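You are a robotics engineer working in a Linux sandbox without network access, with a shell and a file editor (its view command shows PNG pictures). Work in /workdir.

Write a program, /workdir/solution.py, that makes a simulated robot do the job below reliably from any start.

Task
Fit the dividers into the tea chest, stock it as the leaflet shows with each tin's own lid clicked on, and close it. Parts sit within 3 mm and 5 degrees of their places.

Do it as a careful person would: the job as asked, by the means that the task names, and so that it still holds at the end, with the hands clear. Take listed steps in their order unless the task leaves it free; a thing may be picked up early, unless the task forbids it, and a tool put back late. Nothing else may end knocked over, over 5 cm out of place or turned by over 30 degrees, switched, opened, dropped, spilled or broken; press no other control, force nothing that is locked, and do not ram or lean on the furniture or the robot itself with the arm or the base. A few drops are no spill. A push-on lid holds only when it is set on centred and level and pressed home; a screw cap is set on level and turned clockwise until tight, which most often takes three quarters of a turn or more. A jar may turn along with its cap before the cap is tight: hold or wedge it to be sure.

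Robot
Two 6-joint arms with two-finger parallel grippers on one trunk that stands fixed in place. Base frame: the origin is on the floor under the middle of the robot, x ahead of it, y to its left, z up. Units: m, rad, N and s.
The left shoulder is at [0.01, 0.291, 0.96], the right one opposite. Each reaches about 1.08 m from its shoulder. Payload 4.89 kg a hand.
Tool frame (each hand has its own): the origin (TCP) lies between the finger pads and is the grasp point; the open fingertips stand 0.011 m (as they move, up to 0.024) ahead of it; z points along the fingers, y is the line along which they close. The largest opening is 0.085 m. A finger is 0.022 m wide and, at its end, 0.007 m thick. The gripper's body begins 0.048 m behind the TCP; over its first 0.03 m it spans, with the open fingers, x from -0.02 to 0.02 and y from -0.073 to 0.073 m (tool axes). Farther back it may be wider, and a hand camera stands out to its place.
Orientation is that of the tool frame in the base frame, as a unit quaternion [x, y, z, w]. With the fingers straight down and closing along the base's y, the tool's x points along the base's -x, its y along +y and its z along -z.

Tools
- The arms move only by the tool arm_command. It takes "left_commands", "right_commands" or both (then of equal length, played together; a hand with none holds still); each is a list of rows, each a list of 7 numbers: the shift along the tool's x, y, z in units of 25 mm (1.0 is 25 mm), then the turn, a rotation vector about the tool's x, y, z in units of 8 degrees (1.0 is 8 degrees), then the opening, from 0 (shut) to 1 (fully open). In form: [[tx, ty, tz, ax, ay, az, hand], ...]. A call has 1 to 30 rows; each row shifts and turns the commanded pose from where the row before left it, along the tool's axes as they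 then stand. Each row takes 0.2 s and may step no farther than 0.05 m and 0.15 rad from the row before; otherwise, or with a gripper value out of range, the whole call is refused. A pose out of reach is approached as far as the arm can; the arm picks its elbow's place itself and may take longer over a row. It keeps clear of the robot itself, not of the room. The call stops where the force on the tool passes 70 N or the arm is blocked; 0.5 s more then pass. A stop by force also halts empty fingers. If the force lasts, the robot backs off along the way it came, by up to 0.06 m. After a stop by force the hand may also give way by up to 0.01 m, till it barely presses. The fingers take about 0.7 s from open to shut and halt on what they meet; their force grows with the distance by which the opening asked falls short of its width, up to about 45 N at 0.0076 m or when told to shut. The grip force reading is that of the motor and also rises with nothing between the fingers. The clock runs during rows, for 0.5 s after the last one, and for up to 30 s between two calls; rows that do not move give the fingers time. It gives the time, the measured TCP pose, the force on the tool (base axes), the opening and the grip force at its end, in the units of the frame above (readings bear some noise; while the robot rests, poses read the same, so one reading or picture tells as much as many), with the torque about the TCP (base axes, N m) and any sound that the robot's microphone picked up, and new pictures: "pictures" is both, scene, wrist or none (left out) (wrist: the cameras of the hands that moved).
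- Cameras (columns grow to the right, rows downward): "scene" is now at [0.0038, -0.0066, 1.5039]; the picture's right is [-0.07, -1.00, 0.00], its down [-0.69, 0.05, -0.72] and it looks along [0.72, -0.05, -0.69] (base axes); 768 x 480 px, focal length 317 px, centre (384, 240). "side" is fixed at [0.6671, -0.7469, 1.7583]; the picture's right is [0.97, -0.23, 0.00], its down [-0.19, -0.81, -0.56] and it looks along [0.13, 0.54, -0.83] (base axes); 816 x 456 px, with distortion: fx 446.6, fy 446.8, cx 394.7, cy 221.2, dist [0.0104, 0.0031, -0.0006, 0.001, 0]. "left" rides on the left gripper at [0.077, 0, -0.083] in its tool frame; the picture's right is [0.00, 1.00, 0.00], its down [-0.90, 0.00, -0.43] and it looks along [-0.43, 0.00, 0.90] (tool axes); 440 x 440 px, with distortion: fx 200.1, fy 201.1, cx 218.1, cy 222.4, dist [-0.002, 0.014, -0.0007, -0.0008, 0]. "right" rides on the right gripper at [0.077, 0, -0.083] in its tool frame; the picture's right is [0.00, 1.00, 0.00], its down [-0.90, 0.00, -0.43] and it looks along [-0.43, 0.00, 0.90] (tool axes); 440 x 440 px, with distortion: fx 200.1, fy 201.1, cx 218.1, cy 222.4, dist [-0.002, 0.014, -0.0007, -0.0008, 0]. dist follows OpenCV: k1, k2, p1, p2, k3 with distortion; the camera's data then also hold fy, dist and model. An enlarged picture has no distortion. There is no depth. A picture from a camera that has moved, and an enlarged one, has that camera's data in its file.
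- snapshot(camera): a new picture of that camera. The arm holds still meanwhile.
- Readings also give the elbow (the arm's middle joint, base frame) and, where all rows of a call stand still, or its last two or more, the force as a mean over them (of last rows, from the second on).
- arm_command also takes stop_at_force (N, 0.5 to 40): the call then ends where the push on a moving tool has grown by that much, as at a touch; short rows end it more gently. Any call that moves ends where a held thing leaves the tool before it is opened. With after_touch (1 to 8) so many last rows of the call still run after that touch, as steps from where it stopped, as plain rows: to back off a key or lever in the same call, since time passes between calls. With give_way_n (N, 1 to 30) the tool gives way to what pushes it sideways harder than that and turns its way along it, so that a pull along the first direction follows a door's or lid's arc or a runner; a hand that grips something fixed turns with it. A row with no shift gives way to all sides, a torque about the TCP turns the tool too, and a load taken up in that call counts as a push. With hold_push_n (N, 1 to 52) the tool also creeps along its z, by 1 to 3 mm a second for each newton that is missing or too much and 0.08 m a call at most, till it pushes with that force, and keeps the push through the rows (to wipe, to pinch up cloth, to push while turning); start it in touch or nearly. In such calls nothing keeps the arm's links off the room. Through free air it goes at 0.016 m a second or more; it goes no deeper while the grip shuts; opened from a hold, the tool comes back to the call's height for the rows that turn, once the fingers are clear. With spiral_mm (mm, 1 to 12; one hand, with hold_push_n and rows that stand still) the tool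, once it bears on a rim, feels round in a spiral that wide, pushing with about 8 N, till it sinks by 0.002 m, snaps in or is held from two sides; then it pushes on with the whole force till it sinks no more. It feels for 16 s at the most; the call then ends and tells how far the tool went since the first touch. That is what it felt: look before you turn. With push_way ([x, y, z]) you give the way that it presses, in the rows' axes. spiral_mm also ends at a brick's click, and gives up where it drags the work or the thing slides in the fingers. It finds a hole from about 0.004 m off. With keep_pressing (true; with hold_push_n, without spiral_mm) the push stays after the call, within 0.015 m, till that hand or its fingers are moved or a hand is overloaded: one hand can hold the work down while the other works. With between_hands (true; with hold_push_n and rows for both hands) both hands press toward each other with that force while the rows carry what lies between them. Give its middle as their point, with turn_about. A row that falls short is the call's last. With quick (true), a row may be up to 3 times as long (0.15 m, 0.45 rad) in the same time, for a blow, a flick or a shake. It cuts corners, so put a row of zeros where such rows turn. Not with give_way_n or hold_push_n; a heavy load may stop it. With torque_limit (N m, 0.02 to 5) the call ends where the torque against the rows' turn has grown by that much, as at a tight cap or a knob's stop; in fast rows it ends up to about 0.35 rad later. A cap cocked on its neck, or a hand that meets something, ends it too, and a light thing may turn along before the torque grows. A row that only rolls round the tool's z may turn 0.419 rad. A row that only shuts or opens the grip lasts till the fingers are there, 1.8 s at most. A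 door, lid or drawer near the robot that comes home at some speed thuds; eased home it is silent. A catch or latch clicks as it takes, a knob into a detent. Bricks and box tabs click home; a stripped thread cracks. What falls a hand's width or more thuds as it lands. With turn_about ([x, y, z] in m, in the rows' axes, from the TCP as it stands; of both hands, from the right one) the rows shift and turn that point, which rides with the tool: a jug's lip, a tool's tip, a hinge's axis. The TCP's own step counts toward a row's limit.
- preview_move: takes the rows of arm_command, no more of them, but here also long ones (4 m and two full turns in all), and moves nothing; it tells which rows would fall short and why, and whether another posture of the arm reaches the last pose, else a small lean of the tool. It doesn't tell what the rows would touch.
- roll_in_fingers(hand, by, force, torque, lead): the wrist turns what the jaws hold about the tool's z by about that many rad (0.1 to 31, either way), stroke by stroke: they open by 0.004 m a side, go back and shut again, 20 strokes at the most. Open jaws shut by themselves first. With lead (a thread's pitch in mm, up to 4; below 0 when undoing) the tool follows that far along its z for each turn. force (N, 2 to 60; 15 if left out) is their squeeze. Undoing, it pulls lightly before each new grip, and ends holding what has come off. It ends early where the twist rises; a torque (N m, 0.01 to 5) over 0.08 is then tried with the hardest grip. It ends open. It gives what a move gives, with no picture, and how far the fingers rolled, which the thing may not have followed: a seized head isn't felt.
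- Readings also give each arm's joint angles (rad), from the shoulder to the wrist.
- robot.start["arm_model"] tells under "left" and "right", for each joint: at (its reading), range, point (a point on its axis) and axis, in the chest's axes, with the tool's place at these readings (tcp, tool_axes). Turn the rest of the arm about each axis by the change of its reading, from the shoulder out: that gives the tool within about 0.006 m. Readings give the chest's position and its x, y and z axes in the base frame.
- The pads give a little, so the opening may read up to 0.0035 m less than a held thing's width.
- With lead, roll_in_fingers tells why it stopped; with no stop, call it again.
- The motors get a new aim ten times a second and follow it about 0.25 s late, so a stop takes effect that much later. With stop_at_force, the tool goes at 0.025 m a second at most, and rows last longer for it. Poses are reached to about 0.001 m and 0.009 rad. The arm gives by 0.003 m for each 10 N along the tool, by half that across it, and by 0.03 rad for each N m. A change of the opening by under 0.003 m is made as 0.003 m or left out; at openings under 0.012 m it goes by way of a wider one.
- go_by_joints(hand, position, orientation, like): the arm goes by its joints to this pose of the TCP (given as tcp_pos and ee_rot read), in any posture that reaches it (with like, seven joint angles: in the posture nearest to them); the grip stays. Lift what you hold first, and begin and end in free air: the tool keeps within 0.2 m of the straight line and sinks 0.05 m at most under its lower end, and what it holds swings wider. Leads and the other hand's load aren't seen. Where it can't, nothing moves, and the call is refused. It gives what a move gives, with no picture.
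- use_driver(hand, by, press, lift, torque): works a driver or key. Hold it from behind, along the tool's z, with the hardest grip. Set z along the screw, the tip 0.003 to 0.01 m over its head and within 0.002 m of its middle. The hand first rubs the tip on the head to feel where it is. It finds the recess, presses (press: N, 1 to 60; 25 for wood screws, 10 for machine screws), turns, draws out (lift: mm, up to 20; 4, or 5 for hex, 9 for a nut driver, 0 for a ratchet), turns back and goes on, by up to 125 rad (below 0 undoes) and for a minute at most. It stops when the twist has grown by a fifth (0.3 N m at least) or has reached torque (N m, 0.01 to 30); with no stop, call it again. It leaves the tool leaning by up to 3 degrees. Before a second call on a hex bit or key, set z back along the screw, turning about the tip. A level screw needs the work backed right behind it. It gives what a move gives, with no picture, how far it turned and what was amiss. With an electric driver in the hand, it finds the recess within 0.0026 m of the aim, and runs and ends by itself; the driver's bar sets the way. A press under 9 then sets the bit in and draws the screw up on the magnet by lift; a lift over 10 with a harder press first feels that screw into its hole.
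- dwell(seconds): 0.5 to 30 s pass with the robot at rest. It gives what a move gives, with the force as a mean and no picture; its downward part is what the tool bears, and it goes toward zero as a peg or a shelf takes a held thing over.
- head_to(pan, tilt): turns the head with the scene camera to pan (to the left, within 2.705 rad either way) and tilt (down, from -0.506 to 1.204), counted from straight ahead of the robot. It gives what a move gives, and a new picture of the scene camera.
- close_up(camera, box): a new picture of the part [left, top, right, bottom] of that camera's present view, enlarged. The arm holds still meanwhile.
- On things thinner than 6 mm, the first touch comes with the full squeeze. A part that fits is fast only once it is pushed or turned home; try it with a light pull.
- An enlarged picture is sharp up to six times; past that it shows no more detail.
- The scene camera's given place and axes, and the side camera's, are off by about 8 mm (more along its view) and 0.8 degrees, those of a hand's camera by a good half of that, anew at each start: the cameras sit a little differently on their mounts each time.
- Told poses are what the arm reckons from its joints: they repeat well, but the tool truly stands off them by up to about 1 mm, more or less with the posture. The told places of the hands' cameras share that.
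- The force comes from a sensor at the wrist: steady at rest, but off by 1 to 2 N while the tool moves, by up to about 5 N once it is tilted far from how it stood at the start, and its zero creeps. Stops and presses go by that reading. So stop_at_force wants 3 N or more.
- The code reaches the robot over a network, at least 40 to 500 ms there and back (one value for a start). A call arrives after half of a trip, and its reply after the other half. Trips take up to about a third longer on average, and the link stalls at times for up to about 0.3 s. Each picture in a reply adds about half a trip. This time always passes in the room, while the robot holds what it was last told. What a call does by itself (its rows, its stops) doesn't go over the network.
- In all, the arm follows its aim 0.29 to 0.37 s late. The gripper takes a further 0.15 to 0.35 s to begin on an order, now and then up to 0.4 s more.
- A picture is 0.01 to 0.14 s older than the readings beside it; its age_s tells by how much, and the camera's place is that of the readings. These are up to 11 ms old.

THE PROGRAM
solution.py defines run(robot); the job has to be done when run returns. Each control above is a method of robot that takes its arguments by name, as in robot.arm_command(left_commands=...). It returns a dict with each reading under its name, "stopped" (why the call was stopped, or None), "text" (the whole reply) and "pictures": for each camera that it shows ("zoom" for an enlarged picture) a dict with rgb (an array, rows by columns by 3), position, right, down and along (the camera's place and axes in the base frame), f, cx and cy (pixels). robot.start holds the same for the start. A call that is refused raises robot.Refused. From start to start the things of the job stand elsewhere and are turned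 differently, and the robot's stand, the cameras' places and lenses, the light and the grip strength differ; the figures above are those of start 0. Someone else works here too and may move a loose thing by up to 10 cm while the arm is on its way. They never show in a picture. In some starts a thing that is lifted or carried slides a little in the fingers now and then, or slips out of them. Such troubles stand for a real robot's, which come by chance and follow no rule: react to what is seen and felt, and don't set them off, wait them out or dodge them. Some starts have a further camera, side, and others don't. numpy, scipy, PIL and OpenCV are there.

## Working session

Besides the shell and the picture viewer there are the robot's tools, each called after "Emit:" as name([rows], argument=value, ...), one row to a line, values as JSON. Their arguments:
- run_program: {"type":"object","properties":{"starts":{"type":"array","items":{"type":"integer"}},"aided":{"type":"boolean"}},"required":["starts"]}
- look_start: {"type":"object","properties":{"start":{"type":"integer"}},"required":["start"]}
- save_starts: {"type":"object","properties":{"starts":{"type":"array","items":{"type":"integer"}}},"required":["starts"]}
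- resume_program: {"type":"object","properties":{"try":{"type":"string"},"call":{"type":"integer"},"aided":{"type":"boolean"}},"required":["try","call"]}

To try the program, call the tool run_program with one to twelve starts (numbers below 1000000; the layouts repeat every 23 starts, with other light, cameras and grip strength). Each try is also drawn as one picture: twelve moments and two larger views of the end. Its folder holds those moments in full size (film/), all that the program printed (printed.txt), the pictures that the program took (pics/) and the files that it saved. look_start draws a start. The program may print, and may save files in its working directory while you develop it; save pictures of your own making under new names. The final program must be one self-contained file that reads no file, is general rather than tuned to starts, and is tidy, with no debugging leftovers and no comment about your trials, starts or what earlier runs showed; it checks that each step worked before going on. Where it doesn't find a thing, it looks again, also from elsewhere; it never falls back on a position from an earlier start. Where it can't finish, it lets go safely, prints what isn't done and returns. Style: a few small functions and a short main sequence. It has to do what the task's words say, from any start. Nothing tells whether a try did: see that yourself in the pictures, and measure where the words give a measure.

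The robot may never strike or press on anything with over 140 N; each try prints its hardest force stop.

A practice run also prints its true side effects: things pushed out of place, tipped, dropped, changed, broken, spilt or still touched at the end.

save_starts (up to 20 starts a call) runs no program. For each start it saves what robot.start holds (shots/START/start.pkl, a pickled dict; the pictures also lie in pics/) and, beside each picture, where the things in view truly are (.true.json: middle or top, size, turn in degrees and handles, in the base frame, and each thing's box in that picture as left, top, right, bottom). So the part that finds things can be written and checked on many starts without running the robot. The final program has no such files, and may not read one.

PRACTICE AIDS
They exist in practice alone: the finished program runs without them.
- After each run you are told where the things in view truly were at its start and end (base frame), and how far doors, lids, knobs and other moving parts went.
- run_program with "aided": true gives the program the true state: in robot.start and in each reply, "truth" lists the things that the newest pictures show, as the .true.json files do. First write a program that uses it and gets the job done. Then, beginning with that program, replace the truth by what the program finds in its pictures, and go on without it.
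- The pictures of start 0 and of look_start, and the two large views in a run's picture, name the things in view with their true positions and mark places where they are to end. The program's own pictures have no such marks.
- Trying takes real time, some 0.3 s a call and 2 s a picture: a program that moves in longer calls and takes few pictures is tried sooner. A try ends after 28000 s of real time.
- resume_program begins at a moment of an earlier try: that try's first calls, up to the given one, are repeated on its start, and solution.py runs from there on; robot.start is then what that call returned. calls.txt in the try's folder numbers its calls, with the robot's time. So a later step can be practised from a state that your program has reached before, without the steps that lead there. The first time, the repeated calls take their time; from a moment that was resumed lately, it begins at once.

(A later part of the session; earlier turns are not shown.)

```bash
cd /workdir; ls; wc -l src/*.py; cat build.sh; cat src/p7*.py
```

```text
__pycache__
build.sh
dev
final_candidate_1.py
final_candidate_2.py
old
pics
runs
shots
solution.py
src
src_before_tidy
start0
  101 src/p1_geometry.py
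  231 src/p2_things.py
  387 src/p3_vision.py
  269 src/p4_arm.py
  327 src/p5_bench.py
  191 src/p6_plan.py
  374 src/p7_job.py
 1880 total
#!/bin/bash
# build.sh [final | STATEFILE [recover(0/1) [limit]]]
cd /workdir
cat src/p*.py > solution.py
if [ "$1" != final ]; then
  cat dev/hook.py >> solution.py
  echo "RESUME, RECOVER, LIMIT = '${1:+/workdir/$1}', ${2:-0}, ${3:-99}" >> solution.py
  echo "DRILL = '$DRILL'" >> solution.py
fi
python3 -m py_compile solution.py && wc -l solution.py
# ---------------------------------------------------------------- handling

def is_near(A, B, distance=12, angle=10):
    return np.less(gap(A, B), (distance, angle)).all()


def take(bench, thing):
    """Goes over the thing, looks at it from there, or from aside where it is hidden, and grips it; gives the plan."""
    looked, trusted = None, False
    for _ in range(6):
        plan, before = Planner(bench, thing).best(looked), thing.at
        arm = plan.arm
        bench.park(but=arm)
        if abs(arm.width - plan.opening) > 1:
            arm.set_width(plan.opening)
        above = arm.above(plan.tool, bench.known())
        try:
            if looked is arm and trusted:
                arm.travel(above, bench.known())
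            if looked is arm and is_near(arm.pose, above):
                arm.go(above)
                close_on(thing, plan)
                return plan
            arm.travel(outlook := bench.outlook(arm, above, thing), bench.known())
            bench.check(arm.eye, thing)
        except Trouble:
            thing.misses.append(plan.tool)
            raise
        looked, trusted = arm, outlook is not above or (looked is arm and length(thing.at - before) < 2)
    raise Trouble(f'the {thing.name} does not stay put')


def close_on(thing, plan):
    """Lowers the open fingers around the thing and grips it; beside a flat divider they go down till they touch."""
    arm, jaws = plan.arm, plan.jaws
    beyond = 0 if jaws is thing.shape.jaws[0] else 8
    if arm.feel(raised(plan.tool, -beyond), 7) > beyond + 2.5:
        raise Trouble(f'the fingers met something on their way to the {thing.name}')
    if beyond:
        arm.go(raised(arm.pose, fingertip(jaws.width) - fingertip(plan.opening) - 0.5))
    if thing.shape is CARTON and plan.opening > 60:
        arm.set_width(57)
        if arm.opening > 58.3:
            raise Trouble(f'the {thing.name} lies on its side')
    arm.set_width(jaws.width - jaws.squeeze)
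    if not -min(3.8, jaws.squeeze - 1) < arm.opening - jaws.width < 2:
        raise Trouble(f'the fingers did not close on the {thing.name}')
    arm.load, arm.jaws, arm.grip, thing.host = thing, jaws, inv(plan.grasp), None
    arm.grip[[0, 2], 3] = (inv(arm.pose) @ thing.pose)[[0, 2], 3]


def check_grip(bench, arm):
    """Notes how the held thing sits in the fingers; gives how far it has slid. The cover may also turn on its knob."""
    thing, turns = arm.load, (0, 1, arm.load is bench.cover)
    views, others = [bench.look_at(arm.eye, thing)], bench.known(thing)
    T, _ = refine(thing, thing.pose, views, others, freedom(thing.shape, (1, 0.15, 1), turns, arm.pose), 7, 6)
    seen = sighting(thing, T, views, others, freedom(thing.shape, (1, 1, 1), turns, arm.pose), 3, 6)
    if not seen.sure:
        raise Trouble(f'the {thing.name} does not show in the fingers')
    slid = shift(thing.shape, thing.pose, seen.pose)
    thing.pose, arm.grip = seen.pose, inv(arm.pose) @ seen.pose
    return slid


def hand_over(bench, giver):
    """Holds a flat divider out to the other hand, which takes it by its top edge; gives that hand's plan."""
    thing = giver.load
    tool, _, direct = Planner(bench, thing).onward(giver, True)
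    if not direct:
        raise Trouble('the hands cannot meet')
    giver.travel(tool, bench.known())
    check_grip(bench, giver)
    thing.host = bench.giver
    bench.giver.shape, bench.giver.pose = hand_shape(round(giver.opening), 4), giver.pose
    try:
        plan = take(bench, thing)
    finally:
        thing.host = bench.giver.pose = None
    giver.release(giver.opening + 10)
    giver.go(giver.aim @ pose(-45 * Z))
    bench.park()
    return plan


def hover(bench, arm, final):
    """Carries the held thing over its goal and looks at both from there; gives what Planner.onward does.

    The cover hides most of the chest, so that only a larger move of the chest can be told from behind it.
    """
    thing, looked = arm.load, False
    for _ in range(6):
        tool, drop, final = Planner(bench, thing).onward(arm, final)
        above = arm.above(tool, bench.known())
        if looked and is_near(arm.pose, above):
            arm.go(above)
            return tool, drop, final
        arm.travel(above, bench.known())
        if final:
            bench.check(arm.eye, bench.chest, slack=6 if thing is bench.cover else 0)
        if check_grip(bench, arm) > 4 and thing in bench.dividers:
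            final = False
        looked = True
    raise Trouble('the chest does not stay put')


def way_into_grooves(arm, tool, end):
    """Tool poses that dip one end of the held divider into its groove, lean it on the groove's back and level it."""
    half = arm.load.shape.parts[0].half[0]
    along, height, dip = np.array([(-2, 75, 8), (-2, 59, 8), (1.5, 59, 8), (1.5, 58, 0), (0.7, 55, 0)]).T
    pivot = np.array([end * half, 0, -15])
    moves = pose(pivot + np.outer(end * along, X) + np.outer(height, Z), np.outer(end * dip / half, Y)) @ pose(-pivot)
    return tool @ arm.grip @ moves @ inv(arm.grip)


def lower(bench, arm, tool, drop, final):
    """Feels the held thing's way down; tells whether it got far enough to be let go.

    A divider that misses a groove turns in the fingers with little force, so the force is read once it should be in.
    """
    thing = arm.load
    if final and thing in bench.dividers:
        *via, inside = min((way_into_grooves(arm, tool, end) for end in (1, -1)), key=lambda way: arm.posture(way)[0].max())
        lift = arm.lift
        return arm.feel(inside, 8, via) < 2.5 and arm.lift - lift < 2.3 and arm.feel(raised(inside, -57.5), 12) < 22
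    beyond = 0 if drop > 0.5 else 2.5 if final else 6
    return arm.feel(raised(tool, -beyond), 6) - beyond + drop < max(thing.shape.drop, 9)


def set_down(bench, arm, final):
    """Puts the held thing into its seat, or else on the table, and lets go; tells whether it went into its seat."""
    thing = arm.load
    for final in (final, final and thing not in bench.dividers, False):
        tool, drop, final = hover(bench, arm, final)
        if lower(bench, arm, tool, drop, final):
            break
        arm.go(arm.above(arm.pose, bench.known()))
    else:
        raise Trouble(f'the {thing.name} met something on its way down')
    thing.pose = raised(tool, -drop) @ arm.grip
    arm.release(release_width(arm.jaws))
    arm.go(arm.above(arm.pose, bench.known()))
    return final


def pressing_pose(bench, arm, thing, point, way, width):
    """The tool pose that sets the fingertips on the point, with room for the hand all along the way."""
    T, cost = arm.aims(point)
    tips = carried(T, shell((-11, 11), (-7 - width / 2, 7 + width / 2), (fingertip(width),) * 2, 2)) - point
    weights = np.exp(tips[..., 2:].min(1, keepdims=True) - tips[..., 2:])
    lowest = (tips * weights).sum(1) / weights.sum(1)
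    lowest[:, 2] = tips[..., 2].min(1)
    T = pose(-lowest) @ T
    cost += reach_cost(arm, T, point[2]) + gap(arm.pose, T)[1] / 200 + 10 * width * abs(T[:, 2, 1])
    ground = Ground(bench.known(thing), 1.5)
    for step in spread(0, length(way), 20):
        cost[lacks(arm, pose(step * unit(way) + 3 * Z) @ T, cost, ground, [width]) > 0] = np.inf
    if not np.isfinite(cost.min()):
        raise Trouble(f'no way to press on the {thing.name}')
    return T[cost.argmin()]


def press(bench, thing, point, force, way=0 * Z, turn=0 * Z):
    """Presses down on a point of the thing with the fingertips, and moves it that way; to turn it, they are spread."""
    arm, width = bench.nearer(point), 28 if turn.any() else 0
    tool = pressing_pose(bench, arm, thing, point, way, width)
    bench.park(but=arm)
    arm.set_width(width)
    arm.travel(arm.above(tool, bench.known(), 20), bench.known())
    if arm.feel(raised(tool, -3), 4) > 8:
        raise Trouble(f'the fingers met something on their way to the {thing.name}')
    if force > 20:
        arm.bear_down(force / 2)
    arm.bear_down(force, pose(point + way, turn) @ pose(-point) if way.any() else None)
    arm.go(raised(arm.aim, 20))


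def remedy(bench, thing, play=1.8):
    """The point, force, way and turn with which to press a thing into its place; None where it is within play of it."""
    seat, top = nearest_twin(thing, bench.chest.pose @ thing.seat), thing.shape.top
    actual, wanted = carried(thing.pose, top), carried(seat, top)
    middle, miss, proud = actual.mean(0), (wanted - actual).mean(0) * (1, 1, 0), (actual - wanted)[:, 2]
    high = carried(thing.pose, top - np.clip(top, -18, 18) * (1, 1, 0))[proud.argmax()]
    turn = turn_between(thing.pose, seat) * Z
    if thing in bench.dividers:
        return (high, 20) if proud.max() > 2.2 else None
    if proud.max() > 2.2:
        return high, 5, 4 * unit((high - middle) * (1, 1, 0)) if thing.shape is LID else miss
    if thing.shape is CARTON and length(turn) > 3.3 * DEG:
        return middle, 5, miss, turn
    if length(miss) > play and thing.shape in (LID, CARTON):
        return middle - 8 * unit(miss), 5, miss
    return None


def settle(bench, thing):
    """Looks at a thing in the chest and sets it right with the fingertips; tells whether it then is in its place."""
    for play in (1.8, 2, 2.2, 2.5, 2.8):
        if not bench.inspect([thing]) or not is_placed(bench, thing):
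            raise Trouble(f'the {thing.name} is not in its place')
        thing.host = bench.chest
        if not (push := remedy(bench, thing, play)):
            return True
        press(bench, thing, *push)
    return False


def is_placed(bench, thing):
    """Whether the thing is in or over its seat."""
    seat = nearest_twin(thing, bench.chest.pose @ thing.seat)
    rise = (thing.at - seat[:3, 3])[2]
    return is_near(thing.pose, raised(seat, rise), 10, 20) and -5 < rise < (25 if thing in bench.dividers else 10)


def free_hands(bench):
    """Draws the hands back; what they hold is put on the table."""
    for arm in sorted(bench.arms, key=lambda arm: bool(arm.load)):
        if arm.load:
            try:
                set_down(bench, arm, False)
            except Trouble:
                if arm.load:
                    arm.feel(raised(arm.pose, -arm.load.corners[:, 2].min()), 5)
        if not is_near(arm.pose, arm.home):
            arm.release(max(arm.opening + 4, 14))
            arm.go(arm.above(arm.pose, bench.known(), 30))
    bench.park()


def find_again(bench, thing):
    """Draws the hands back and looks for the thing, first where it was last."""
    place = None
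    for last in (False, False, True):
        try:
            free_hands(bench)
            place = place if thing.pose is None else thing.at
            thing.pose = thing.host = None
            bench.survey(lost=thing)
            return bench.seek(thing, place)
        except Trouble:
            if last:
                raise


def make_room(bench, thing):
    """Moves away a loose thing that bars the hand's way to this one, or else drags this one to where there is more room."""
    loose = [t for t in bench.known(thing) if t.shape.jaws and t.host is None]
    loose.sort(key=lambda t: length(t.at - thing.at))
    for count, other in enumerate(loose[:4], 1):
        if Planner(bench, thing, without=loose[:count]).effort() < np.inf:
            try:
                return set_down(bench, take(bench, other).arm, False)
            except Trouble:
                return find_again(bench, other)
    if thing.host or (way := Planner(bench, thing).drag()) is None:
        raise Trouble(f'the {thing.name} is out of reach')
    press(bench, thing, np.r_[thing.at[:2], thing.corners[:, 2].max()], 5, way)
    thing.pose = pose(way) @ thing.pose


def bring(bench, thing):
    """Moves the thing to its seat or to a stop on its way; tells which."""
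    try:
        plan = take(bench, thing)
    except NoRoom:
        make_room(bench, thing)
        return False
    upward = thing.pose[2, :3]
    if plan.jaws is not thing.shape.jaws[0]:
        plan = hand_over(bench, plan.arm)
    placed = set_down(bench, plan.arm, plan.final)
    if not placed and upward @ thing.pose[2, :3] < 0.7:
        bench.seek(thing, thing.at)
    return placed


def fit(bench, thing):
    """Brings a thing to its seat, as often as it takes."""
    lost, placed = thing.pose is None, thing.host is bench.chest
    if not placed:
        bench.survey()
    for _ in range(12):
        if lost:
            find_again(bench, thing)
            lost, placed = False, is_placed(bench, thing)
        try:
            if placed or bring(bench, thing):
                if settle(bench, thing):
                    return
                bench.seek(thing, thing.at)
            placed = False
        except Trouble:
            lost = True
    thing.host = None
    raise Trouble(f'the {thing.name} could not be fitted')


# ---------------------------------------------------------------- the job

def prepare(bench):
    """Finds the table and the things on it, and how the cameras really sit."""
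    bench.park()
    bench.find_table()
    bench.survey()
    if bench.chest.pose is None:
        bench.seek(bench.chest)
    bench.find_front(bench.calibrate())
    bench.find_table()
    bench.survey()
    for thing in bench.things:
        if thing.pose is None and thing is not bench.rack:
            bench.seek(thing)


def lay_out(bench):
    """Gives each thing its seat as the leaflet shows it; gives the tins, lids and cartons in the order of their fitting."""
    tin_colours, carton_colours = bench.read_leaflet()
    bench.dividers[0].seat, bench.cover.seat = pose(-7 * Z), pose(50 * Z)
    for divider, x in zip(bench.dividers[1:], (-58, 0, 58)):
        divider.seat = pose((x, 0, -7), 90 * DEG * Z)
    for x, tin, carton in zip(CELLS, tin_colours, carton_colours):
        bench.tins[tin].seat, bench.lids[tin].seat = pose((0.993 * x, 28.4, -1)), pose((x, 29, 25.5))
        bench.cartons[carton].seat = pose((x, -29, 1))
    return ([kind[tin_colours[i]] for i in (0, 3, 1, 2)] for kind in (bench.tins, bench.lids)), \
        [bench.cartons[carton_colours[i]] for i in (1, 2, 0, 3)]


def close_tin(bench, tin, lid):
    """Sets the lid on its tin and presses it till it is heard to click."""
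    seat, snaps = lid.seat.copy(), bench.snaps
    lid.seat[:2, 3] = (tin.seat + inv(bench.chest.pose) @ tin.pose)[:2, 3] / 2
    for force in (32, 45, 45):
        fit(bench, lid)
        if bench.snaps > snaps:
            break
        try:
            press(bench, lid, carried(lid.pose, LID.top).mean(0), force)
        except Trouble:
            free_hands(bench)
    lid.seat = seat
    if bench.snaps == snaps:
        print(f'The {lid.name} was pressed home, but not heard to click.')


def review(bench, things):
    """Looks over the things in the chest once more, and sets right what has shifted."""
    seen = bench.inspect(things)
    for thing in things:
        if thing not in seen or remedy(bench, thing):
            fit(bench, thing)


def stock(bench):
    """The job, in the order of the leaflet."""
    prepare(bench)
    (tins, lids), cartons = lay_out(bench)
    for thing in bench.dividers + tins:
        fit(bench, thing)
    for tin, lid in zip(tins, lids):
        close_tin(bench, tin, lid)
    for carton in cartons:
        fit(bench, carton)
    review(bench, lids + cartons)
    fit(bench, bench.cover)


def run(robot):
    """Does the job; whatever stops it, the hands let go and what is left is reported."""
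    bench = Bench(robot)
    for step in (stock, free_hands):
        try:
            step(bench)
        except Exception as trouble:
            left = [t.name for t in bench.things if t.shape.jaws and t.host is not bench.chest]
            print(f'Stopped: {trouble}. Not in place: {", ".join(left) or "nothing"}.')
```

```bash
cd /workdir; cat dev/t_yaw.py; cat src/p3_vision.py | sed -n 1,260p
```

```text
exec(open('/workdir/dev/off.py').read())
import re
out=[]
for d in sorted(glob.glob('/workdir/runs/02[789]_*')+glob.glob('/workdir/runs/03[24]_*')):
    L=open(d+'/log.txt').read().split('\n'); r=None; row=[]
    for i,l in enumerate(L):
        if (m:=re.search(r'see \[(\d+)\] (.* divider.*?) \[',l)) and 'grip change' in L[i+1] and 'final True' in L[i+2] and re.search('hover ->',L[i+3]):
            nxt='\n'.join(L[i+4:i+9]); feels=re.findall(r'feel -> short (\S+)',nxt)
            ok='onward' not in nxt and len(feels)>=2
            r=r or Run(d.split('/')[-1]); n=int(m[1]); b=r.bench(n); v=r.view(n); arm=v.eye.arm; b2=r.bench(n+1)
            t=[x for x in b.things if x.name==m[2]][0]; others=b.known(t)
            T0,_=refine(t,t.pose,[v],others,freedom(t.shape,(1,.15,1),(0,1,0),arm.pose),7,6)
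            s0=sighting(t,T0,[v],others,freedom(t.shape,(1,1,1),(0,1,0),arm.pose),3,6)
            s1=sighting(t,s0.pose,[v],others,freedom(t.shape,(0,1,0),(0,0,1),arm.pose),0)
            D=inv(arm.pose)@s1.pose@inv(s0.pose)@arm.pose; yaw=turn_between(np.eye(4),D)[2]/DEG
            row.append('%s%s%+.2f/%+.1f%s'%(arm.side[0],m[2][0].upper(),yaw,D[1,3],'' if ok else '!!'))
            out.append((m[2][0],yaw,D[1,3],ok,s0.edges,s1.edges))
    print(d[-12:],' '.join(row))
pickle.dump(out,open('/tmp/yaw.pkl','wb'))
# ---------------------------------------------------------------- seeing

# Colours against the table's, in logarithms: red - green, blue - green, brightness.
PALETTE = {'table': [(0, 0, 0), (0, 0, -0.4)],
           'white': [(-0.07, 0.13, 0.85), (-0.07, 0.14, 0.45), (-0.05, 0.09, 0.1)],
           'dark': [(-0.06, 0.12, -1.0), (0.03, 0.08, -1.3)],
           'wood': [(0.24, -0.11, -0.45), (0.24, -0.11, -0.9), (0.36, -0.32, -0.85), (0.37, -0.3, -1.4)],
           'tan': [(0.12, -0.2, 0.1), (0.13, -0.23, -0.25), (0.15, -0.26, -0.65)],
           'tea': [(0.11, 0.07, -0.75), (-0.17, -0.22, -0.65)],
           'red': [(1.05, -0.03, -0.85), (0.9, 0.12, -0.45), (0.55, 0.03, -0.55)],
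           'yellow': [(0.12, -1.15, -0.25), (0.1, -0.75, -0.2)],
           'green': [(-0.62, -0.35, -0.65), (-0.37, -0.17, -0.3)],
           'blue': [(-0.5, 0.69, -0.55), (-0.25, 0.5, -0.5)],
           'orange': [(0.54, -0.74, -0.4), (0.47, -0.48, -0.1), (0.32, -0.22, 0.15)],
           'teal': [(-0.85, 0.19, -0.4), (-0.48, 0.13, -0.45), (-0.27, 0.07, -0.55)],
           'purple': [(0.26, 0.74, -0.35), (0.15, 0.45, -0.35)]}
COLOURS = list(PALETTE)
ANY_WAY = (1, 1, 1), (1, 1, 1)


def camera_pose(picture):
    axes = np.array([picture[name] for name in ('right', 'down', 'along')]).T
    return pose(1000 * np.asarray(picture['position']) - TABLE_TOP, Rotation.from_matrix(axes).as_rotvec())


def colour_shares(shades):
    """How likely each colour of the palette is, for pixels given against the table's colour."""
    red, green, blue = np.moveaxis(np.log(shades + 0.1), -1, 0)
    a, b, light = red - green, blue - green, (red + green + blue) / 3 - 0.1
    likelihoods = []
    for samples in PALETTE.values():
        total = 0
        for a0, b0, light0 in samples:
            depth = np.hypot(a0, b0)
            c, s = np.float32((a0 / depth, b0 / depth) if depth else (1, 0))
            along, across = np.float32((0.03 + 0.15 * depth, 0.03 + 0.06 * depth))
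            miss = ((c * a + s * b - float(depth)) / along) ** 2 + ((c * b - s * a) / across) ** 2
            total = total + (1 + (miss + ((light - light0) / 0.28) ** 2) / 8) ** -5.5 / (along * across)
        likelihoods.append(total)
    return np.array(likelihoods) / np.sum(likelihoods, 0)


def commonest(pixels):
    """The colour around which most of the pixels lie."""
    red, green, blue = np.log(pixels + 5).T
    tones = np.column_stack([red - green, blue - green, (red + green + blue) / 12])
    peak = np.median(tones, 0)
    for width in (0.1, 0.06, 0.05, 0.05, 0.05):
        weights = np.exp(-0.5 * (length(tones - peak) / width) ** 2)
        peak = weights @ tones / weights.sum()
    return np.float32(weights @ pixels / weights.sum())


def hidden_from(eye, points, things, grow):
    """Which points lie behind the things as seen from the eye."""
    hidden = np.zeros(len(points), bool)
    for thing in things:
        local = carried(inv(thing.pose), np.vstack([eye, points]))
        for part in thing.shape.parts:
            hidden |= part.hides(local[0], local[1:], grow)
    return hidden


class View:
    """A picture with its camera, and the parts of the hand that may be in the way."""

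    def __init__(self, picture, eye, blockers=()):
        self.eye, self.told, self.blockers = eye, camera_pose(picture), list(blockers)
        self.f, self.centre = picture['f'], np.array([picture['cx'], picture['cy']]) - 0.5
        self.rgb = np.asarray(picture['rgb'], np.float32)
        self.size = np.array(self.rgb.shape[1::-1])
        self.tones = cv2.GaussianBlur(self.rgb, (0, 0), 0.8)
        self.shares = None

    @property
    def pose(self):
        return self.told @ self.eye.error

    def project(self, points):
        q = (points - self.pose[:3, 3]) @ self.pose[:3, :3]
        return self.f * q[..., :2] / np.maximum(q[..., 2:], 1) + self.centre

    def inside(self, pixels, border=0):
        return ((pixels >= border) & (pixels <= self.size - 1 - border)).all(-1)

    def onto(self, pixels, height):
        """Where the pixels' rays meet a level plane."""
        rays = np.column_stack([(pixels - self.centre) / self.f, np.ones(len(pixels))]) @ self.pose[:3, :3].T
        return self.pose[:3, 3] + rays * ((height - self.pose[2, 3]) / np.minimum(rays[:, 2], -1e-3))[:, None]

    def share(self, colour):
        """How likely the colour is at each pixel."""
        if self.shares is None:
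            self.shares = colour_shares(cv2.GaussianBlur(self.rgb, (0, 0), 1) / self.eye.table)
        return self.shares[COLOURS.index(colour)]

    def evidence(self, colour, others):
        """1 where the colour shows, -1 on the bare table, a little under 0 where something else does."""
        if colour == 'tea':
            return sum(map(self.share, ('tea', 'wood', 'tan', 'dark', 'green'))) - 0.3 - 0.7 * self.share('table')
        if colour == 'paper':
            return self.evidence('white', [])
        if colour == 'stock':
            return 0.3 + 0.7 * self.share('wood') - 1.3 * self.share('table')
        taken = np.zeros(self.rgb.shape[:2], np.uint8)
        for thing in others:
            for part in thing.shape.parts if thing.colour == colour else thing.shape.shows.get(colour, []):
                pixels = np.clip(self.project(carried(thing.pose, part.corners)), -9999, 9999)
                cv2.fillConvexPoly(taken, cv2.convexHull(pixels.astype(np.int32)), 1)
        taken = cv2.dilate(taken, np.ones((5, 5)))
        return 1.3 * self.share(colour) * (1 - taken) - 0.3 - 0.7 * self.share('table')

    def hidden(self, points, things, grow):
        """Which points lie behind the things or the hand."""
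        return hidden_from(self.pose[:3, 3], points, list(things) + self.blockers, grow)


class Eye:
    """A camera on the head or on a hand, with its mounting error and the table's colour as it sees it."""

    def __init__(self, robot, name, arm=None):
        self.robot, self.name, self.arm, self.picture = robot, name, arm, robot.start['pictures'][name]
        self.mount = inv(arm.pose) @ camera_pose(self.picture) if arm else None
        self.error, self.table = np.eye(4), None
        self.trust, self.blur = (1, 0.6) if arm else (0.25, 1)

    def look(self, points, blockers=()):
        """A picture enlarged around the points."""
        camera = self.arm.pose @ self.mount if self.arm else camera_pose(self.picture)
        q = carried(inv(camera @ self.error), points)
        size = np.array(self.picture['rgb'].shape[1::-1])
        pixels = q[:, :2] / np.maximum(q[:, 2:], 10) * self.picture['f'] + (self.picture['cx'], self.picture['cy'])
        low, high = np.clip(pixels.min(0), 0, size), np.clip(pixels.max(0), 0, size)
        half = np.clip(((high - low) / size).max(), 1 / 6, 1) * size / 2
        middle = np.clip((low + high) / 2, half, size - half)
        reply = self.robot.close_up(camera=self.name, box=[round(v) for v in (*(middle - half), *(middle + half))])
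        return View(reply['pictures']['zoom'], self, blockers)


def pick(image, pixels):
    """The image between its pixels; 0 outside it."""
    flat = pixels.reshape(-1, 2).astype(np.float32)
    maps = np.resize(flat, (len(flat) // 1000 + 1, 1000, 2))
    values = cv2.remap(image, maps, None, cv2.INTER_LINEAR).reshape(-1, *image.shape[2:])
    return values[:len(flat)].reshape(pixels.shape[:-1] + image.shape[2:])


def freedom(shape, shifts=(1, 1, 0), turns=(0, 0, 1), axes=np.eye(4)):
    """The ways a thing may move, as a matrix that maps unit steps to shifts and turns of about 1 mm."""
    R, none = axes[:3, :3], np.zeros((3, 3))
    return np.block([[R * shifts, none], [none, R * turns / shape.radius]])


def shift(shape, A, B):
    """Roughly how far a thing's points move between two poses."""
    distance, angle = gap(A, B)
    return distance + 0.6 * shape.radius * angle * DEG


def colour_fit(thing, views, others, at=None):
    """A function that scores poses by the area of the right colour that they cover, and gives the area in view.

    With a pose at, what the other things would hide there is left out.
    """
    shape, layers = thing.shape, []
    for view in views:
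        free = True if at is None else ~view.hidden(carried(at, shape.skin), others, 0)
        layers += [(view, free & (shape.paint == paint), view.evidence(paint or thing.colour, others if at is None else []))
                   for paint in np.unique(shape.paint) if (free & (shape.paint == paint)).any()]

    def score(T):
        total, seen = 0, 0
        for view, chosen, evidence in layers:
            eye = (inv(T) @ view.pose)[..., None, :3, 3]
            areas = np.maximum((unit(eye - shape.skin[chosen]) * shape.areas[chosen]).sum(-1), 0)
            pixels = view.project(carried(T, shape.skin[chosen]))
            total, seen = total + (areas * pick(evidence, pixels)).sum(-1), seen + (areas * view.inside(pixels)).sum(-1)
        return total, seen
    return score


def climb(score, seeds, ways, stride, finest=0.5):
    """Improves the best seeds by random steps that shrink; gives the best pose and its score."""
    poses, scores = seeds, np.concatenate([score(some) for some in np.array_split(seeds, 1 + len(seeds) // 700)])
    for count, size in zip(np.geomspace(30, 3, 12).astype(int), np.geomspace(stride, finest, 12)):
        poses = poses[np.argsort(-scores)[:count]]
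        twists = size * RANDOM.standard_normal((len(poses), 240 // len(poses), 6)) @ ways.T
        twists[:, 0] = 0
        tries = nudged(poses[:, None], twists)
        results = score(tries)
        poses, scores = tries[np.arange(len(poses)), results.argmax(1)], results.max(1)
    return poses[scores.argmax()], scores.max()


class Edges:
    """Points on a thing's edges at pose T, with the picture's contrast within reach (mm) across them."""

    def __init__(self, view, thing, T, others, reach):
        eye = (inv(T) @ view.pose)[:3, 3]
        points, tangents = map(np.concatenate, zip(*(part.contours(eye) for part in thing.shape.outline)))
        world = carried(T, points)
        pixels = view.project(world)
        keep = view.inside(pixels, 6) & ~view.hidden(world, others, 1)
        keep &= ~np.any([part.hides(eye, points, -0.3) for part in thing.shape.parts], 0)
        self.view, self.points, self.pixels = view, points[keep], pixels[keep]
        self.scales = ((world[keep] - view.pose[:3, 3]) @ view.pose[:3, 2]) / view.f
        along = unit(view.project(carried(T, self.points + tangents[keep])) - self.pixels)
        self.normals = along[:, ::-1] * (1, -1)
        self.span = int(min(reach / self.scales.min(initial=9), 60)) + 4
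        strips = self.pixels[:, None, None] + np.arange(-4, 5, 2)[:, None] * along[:, None, None] \
            + np.arange(-self.span, self.span + 1)[:, None, None] * self.normals[:, None, None]
        tones = pick(view.tones, strips).mean(2)
        contrast = length(np.diff(tones, axis=1)) / (25 + tones.mean((1, 2)))[:, None]
        before, peak, after = contrast[:, :-2], contrast[:, 1:-1], contrast[:, 2:]
        apex = (after - before) / np.maximum(4 * peak - 2 * after - 2 * before, 1e-6)
        self.places = np.arange(1.5 - self.span, self.span - 1) + np.clip(apex, -0.5, 0.5)
        self.peaks = np.where((peak >= before) & (peak > after), peak ** 2 / (peak ** 2 + 0.06 ** 2), 0)
        blur = max(1, view.eye.blur / self.scales.min(initial=9))
        bell = -0.5 * (np.arange(-int(3 * blur), int(3 * blur) + 1) / blur) ** 2
        self.ridges = np.exp(grey_dilation(np.log(self.peaks + 1e-6), structure=bell[None])) if keep.any() else self.peaks

    def offsets(self, T):
        return ((self.view.project(carried(T, self.points)) - self.pixels) * self.normals).sum(-1)

    def score(self, T):
        column = np.clip(np.rint(self.offsets(T) + self.span - 1.5), 0, 2 * self.span - 3).astype(int)
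        return self.ridges[np.arange(len(self.points)), column].sum(-1)

    def misses(self, T, sigma):
        """How far (mm) each point is from the edge it fits best, and how well it does."""
        misses = (self.offsets(T)[:, None] - self.places) * self.scales[:, None]
        worth = self.peaks * np.exp(-0.5 * misses ** 2 / (sigma ** 2 + 0.25 * self.scales[:, None] ** 2))
        best = np.arange(len(misses)), worth.argmax(1)
        return misses[best], worth[best]

    def rates(self, T):
        """How the misses change with a twist of the thing."""
        C, world = self.view.pose, carried(T, self.points)
        q = (world - C[:3, 3]) @ C[:3, :3]
        g = np.column_stack([self.normals, -(self.normals * q[:, :2]).sum(1) / q[:, 2]]) @ C[:3, :3].T
        return np.hstack([g, np.cross(world - T[:3, 3], g)])


def adjust(T, edges, ways, stiffness):
    """Moves the pose till the edges agree best, against a spring that holds it where it was."""
    start, moved = T, np.zeros(6)
    for sigma in (1.5, 1, 0.7, 0.5, 0.4, 0.4):
        normal, pull = (1 + stiffness) * np.eye(6), -stiffness * moved
        for e in edges:
            (misses, weights), rates = e.misses(T, sigma), e.rates(T) @ ways
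            weighted = rates.T * weights * e.view.eye.trust
            normal, pull = normal + weighted @ rates, pull - weighted @ misses
        moved += np.linalg.solve(normal, pull)
        T = nudged(start, ways @ moved)
    return T


def refine(thing, T, views, others, ways, reach=4, loyalty=0):
    """Fits the pose to the edges in the views; gives it and how well the edges then agree (0 to 1).
```

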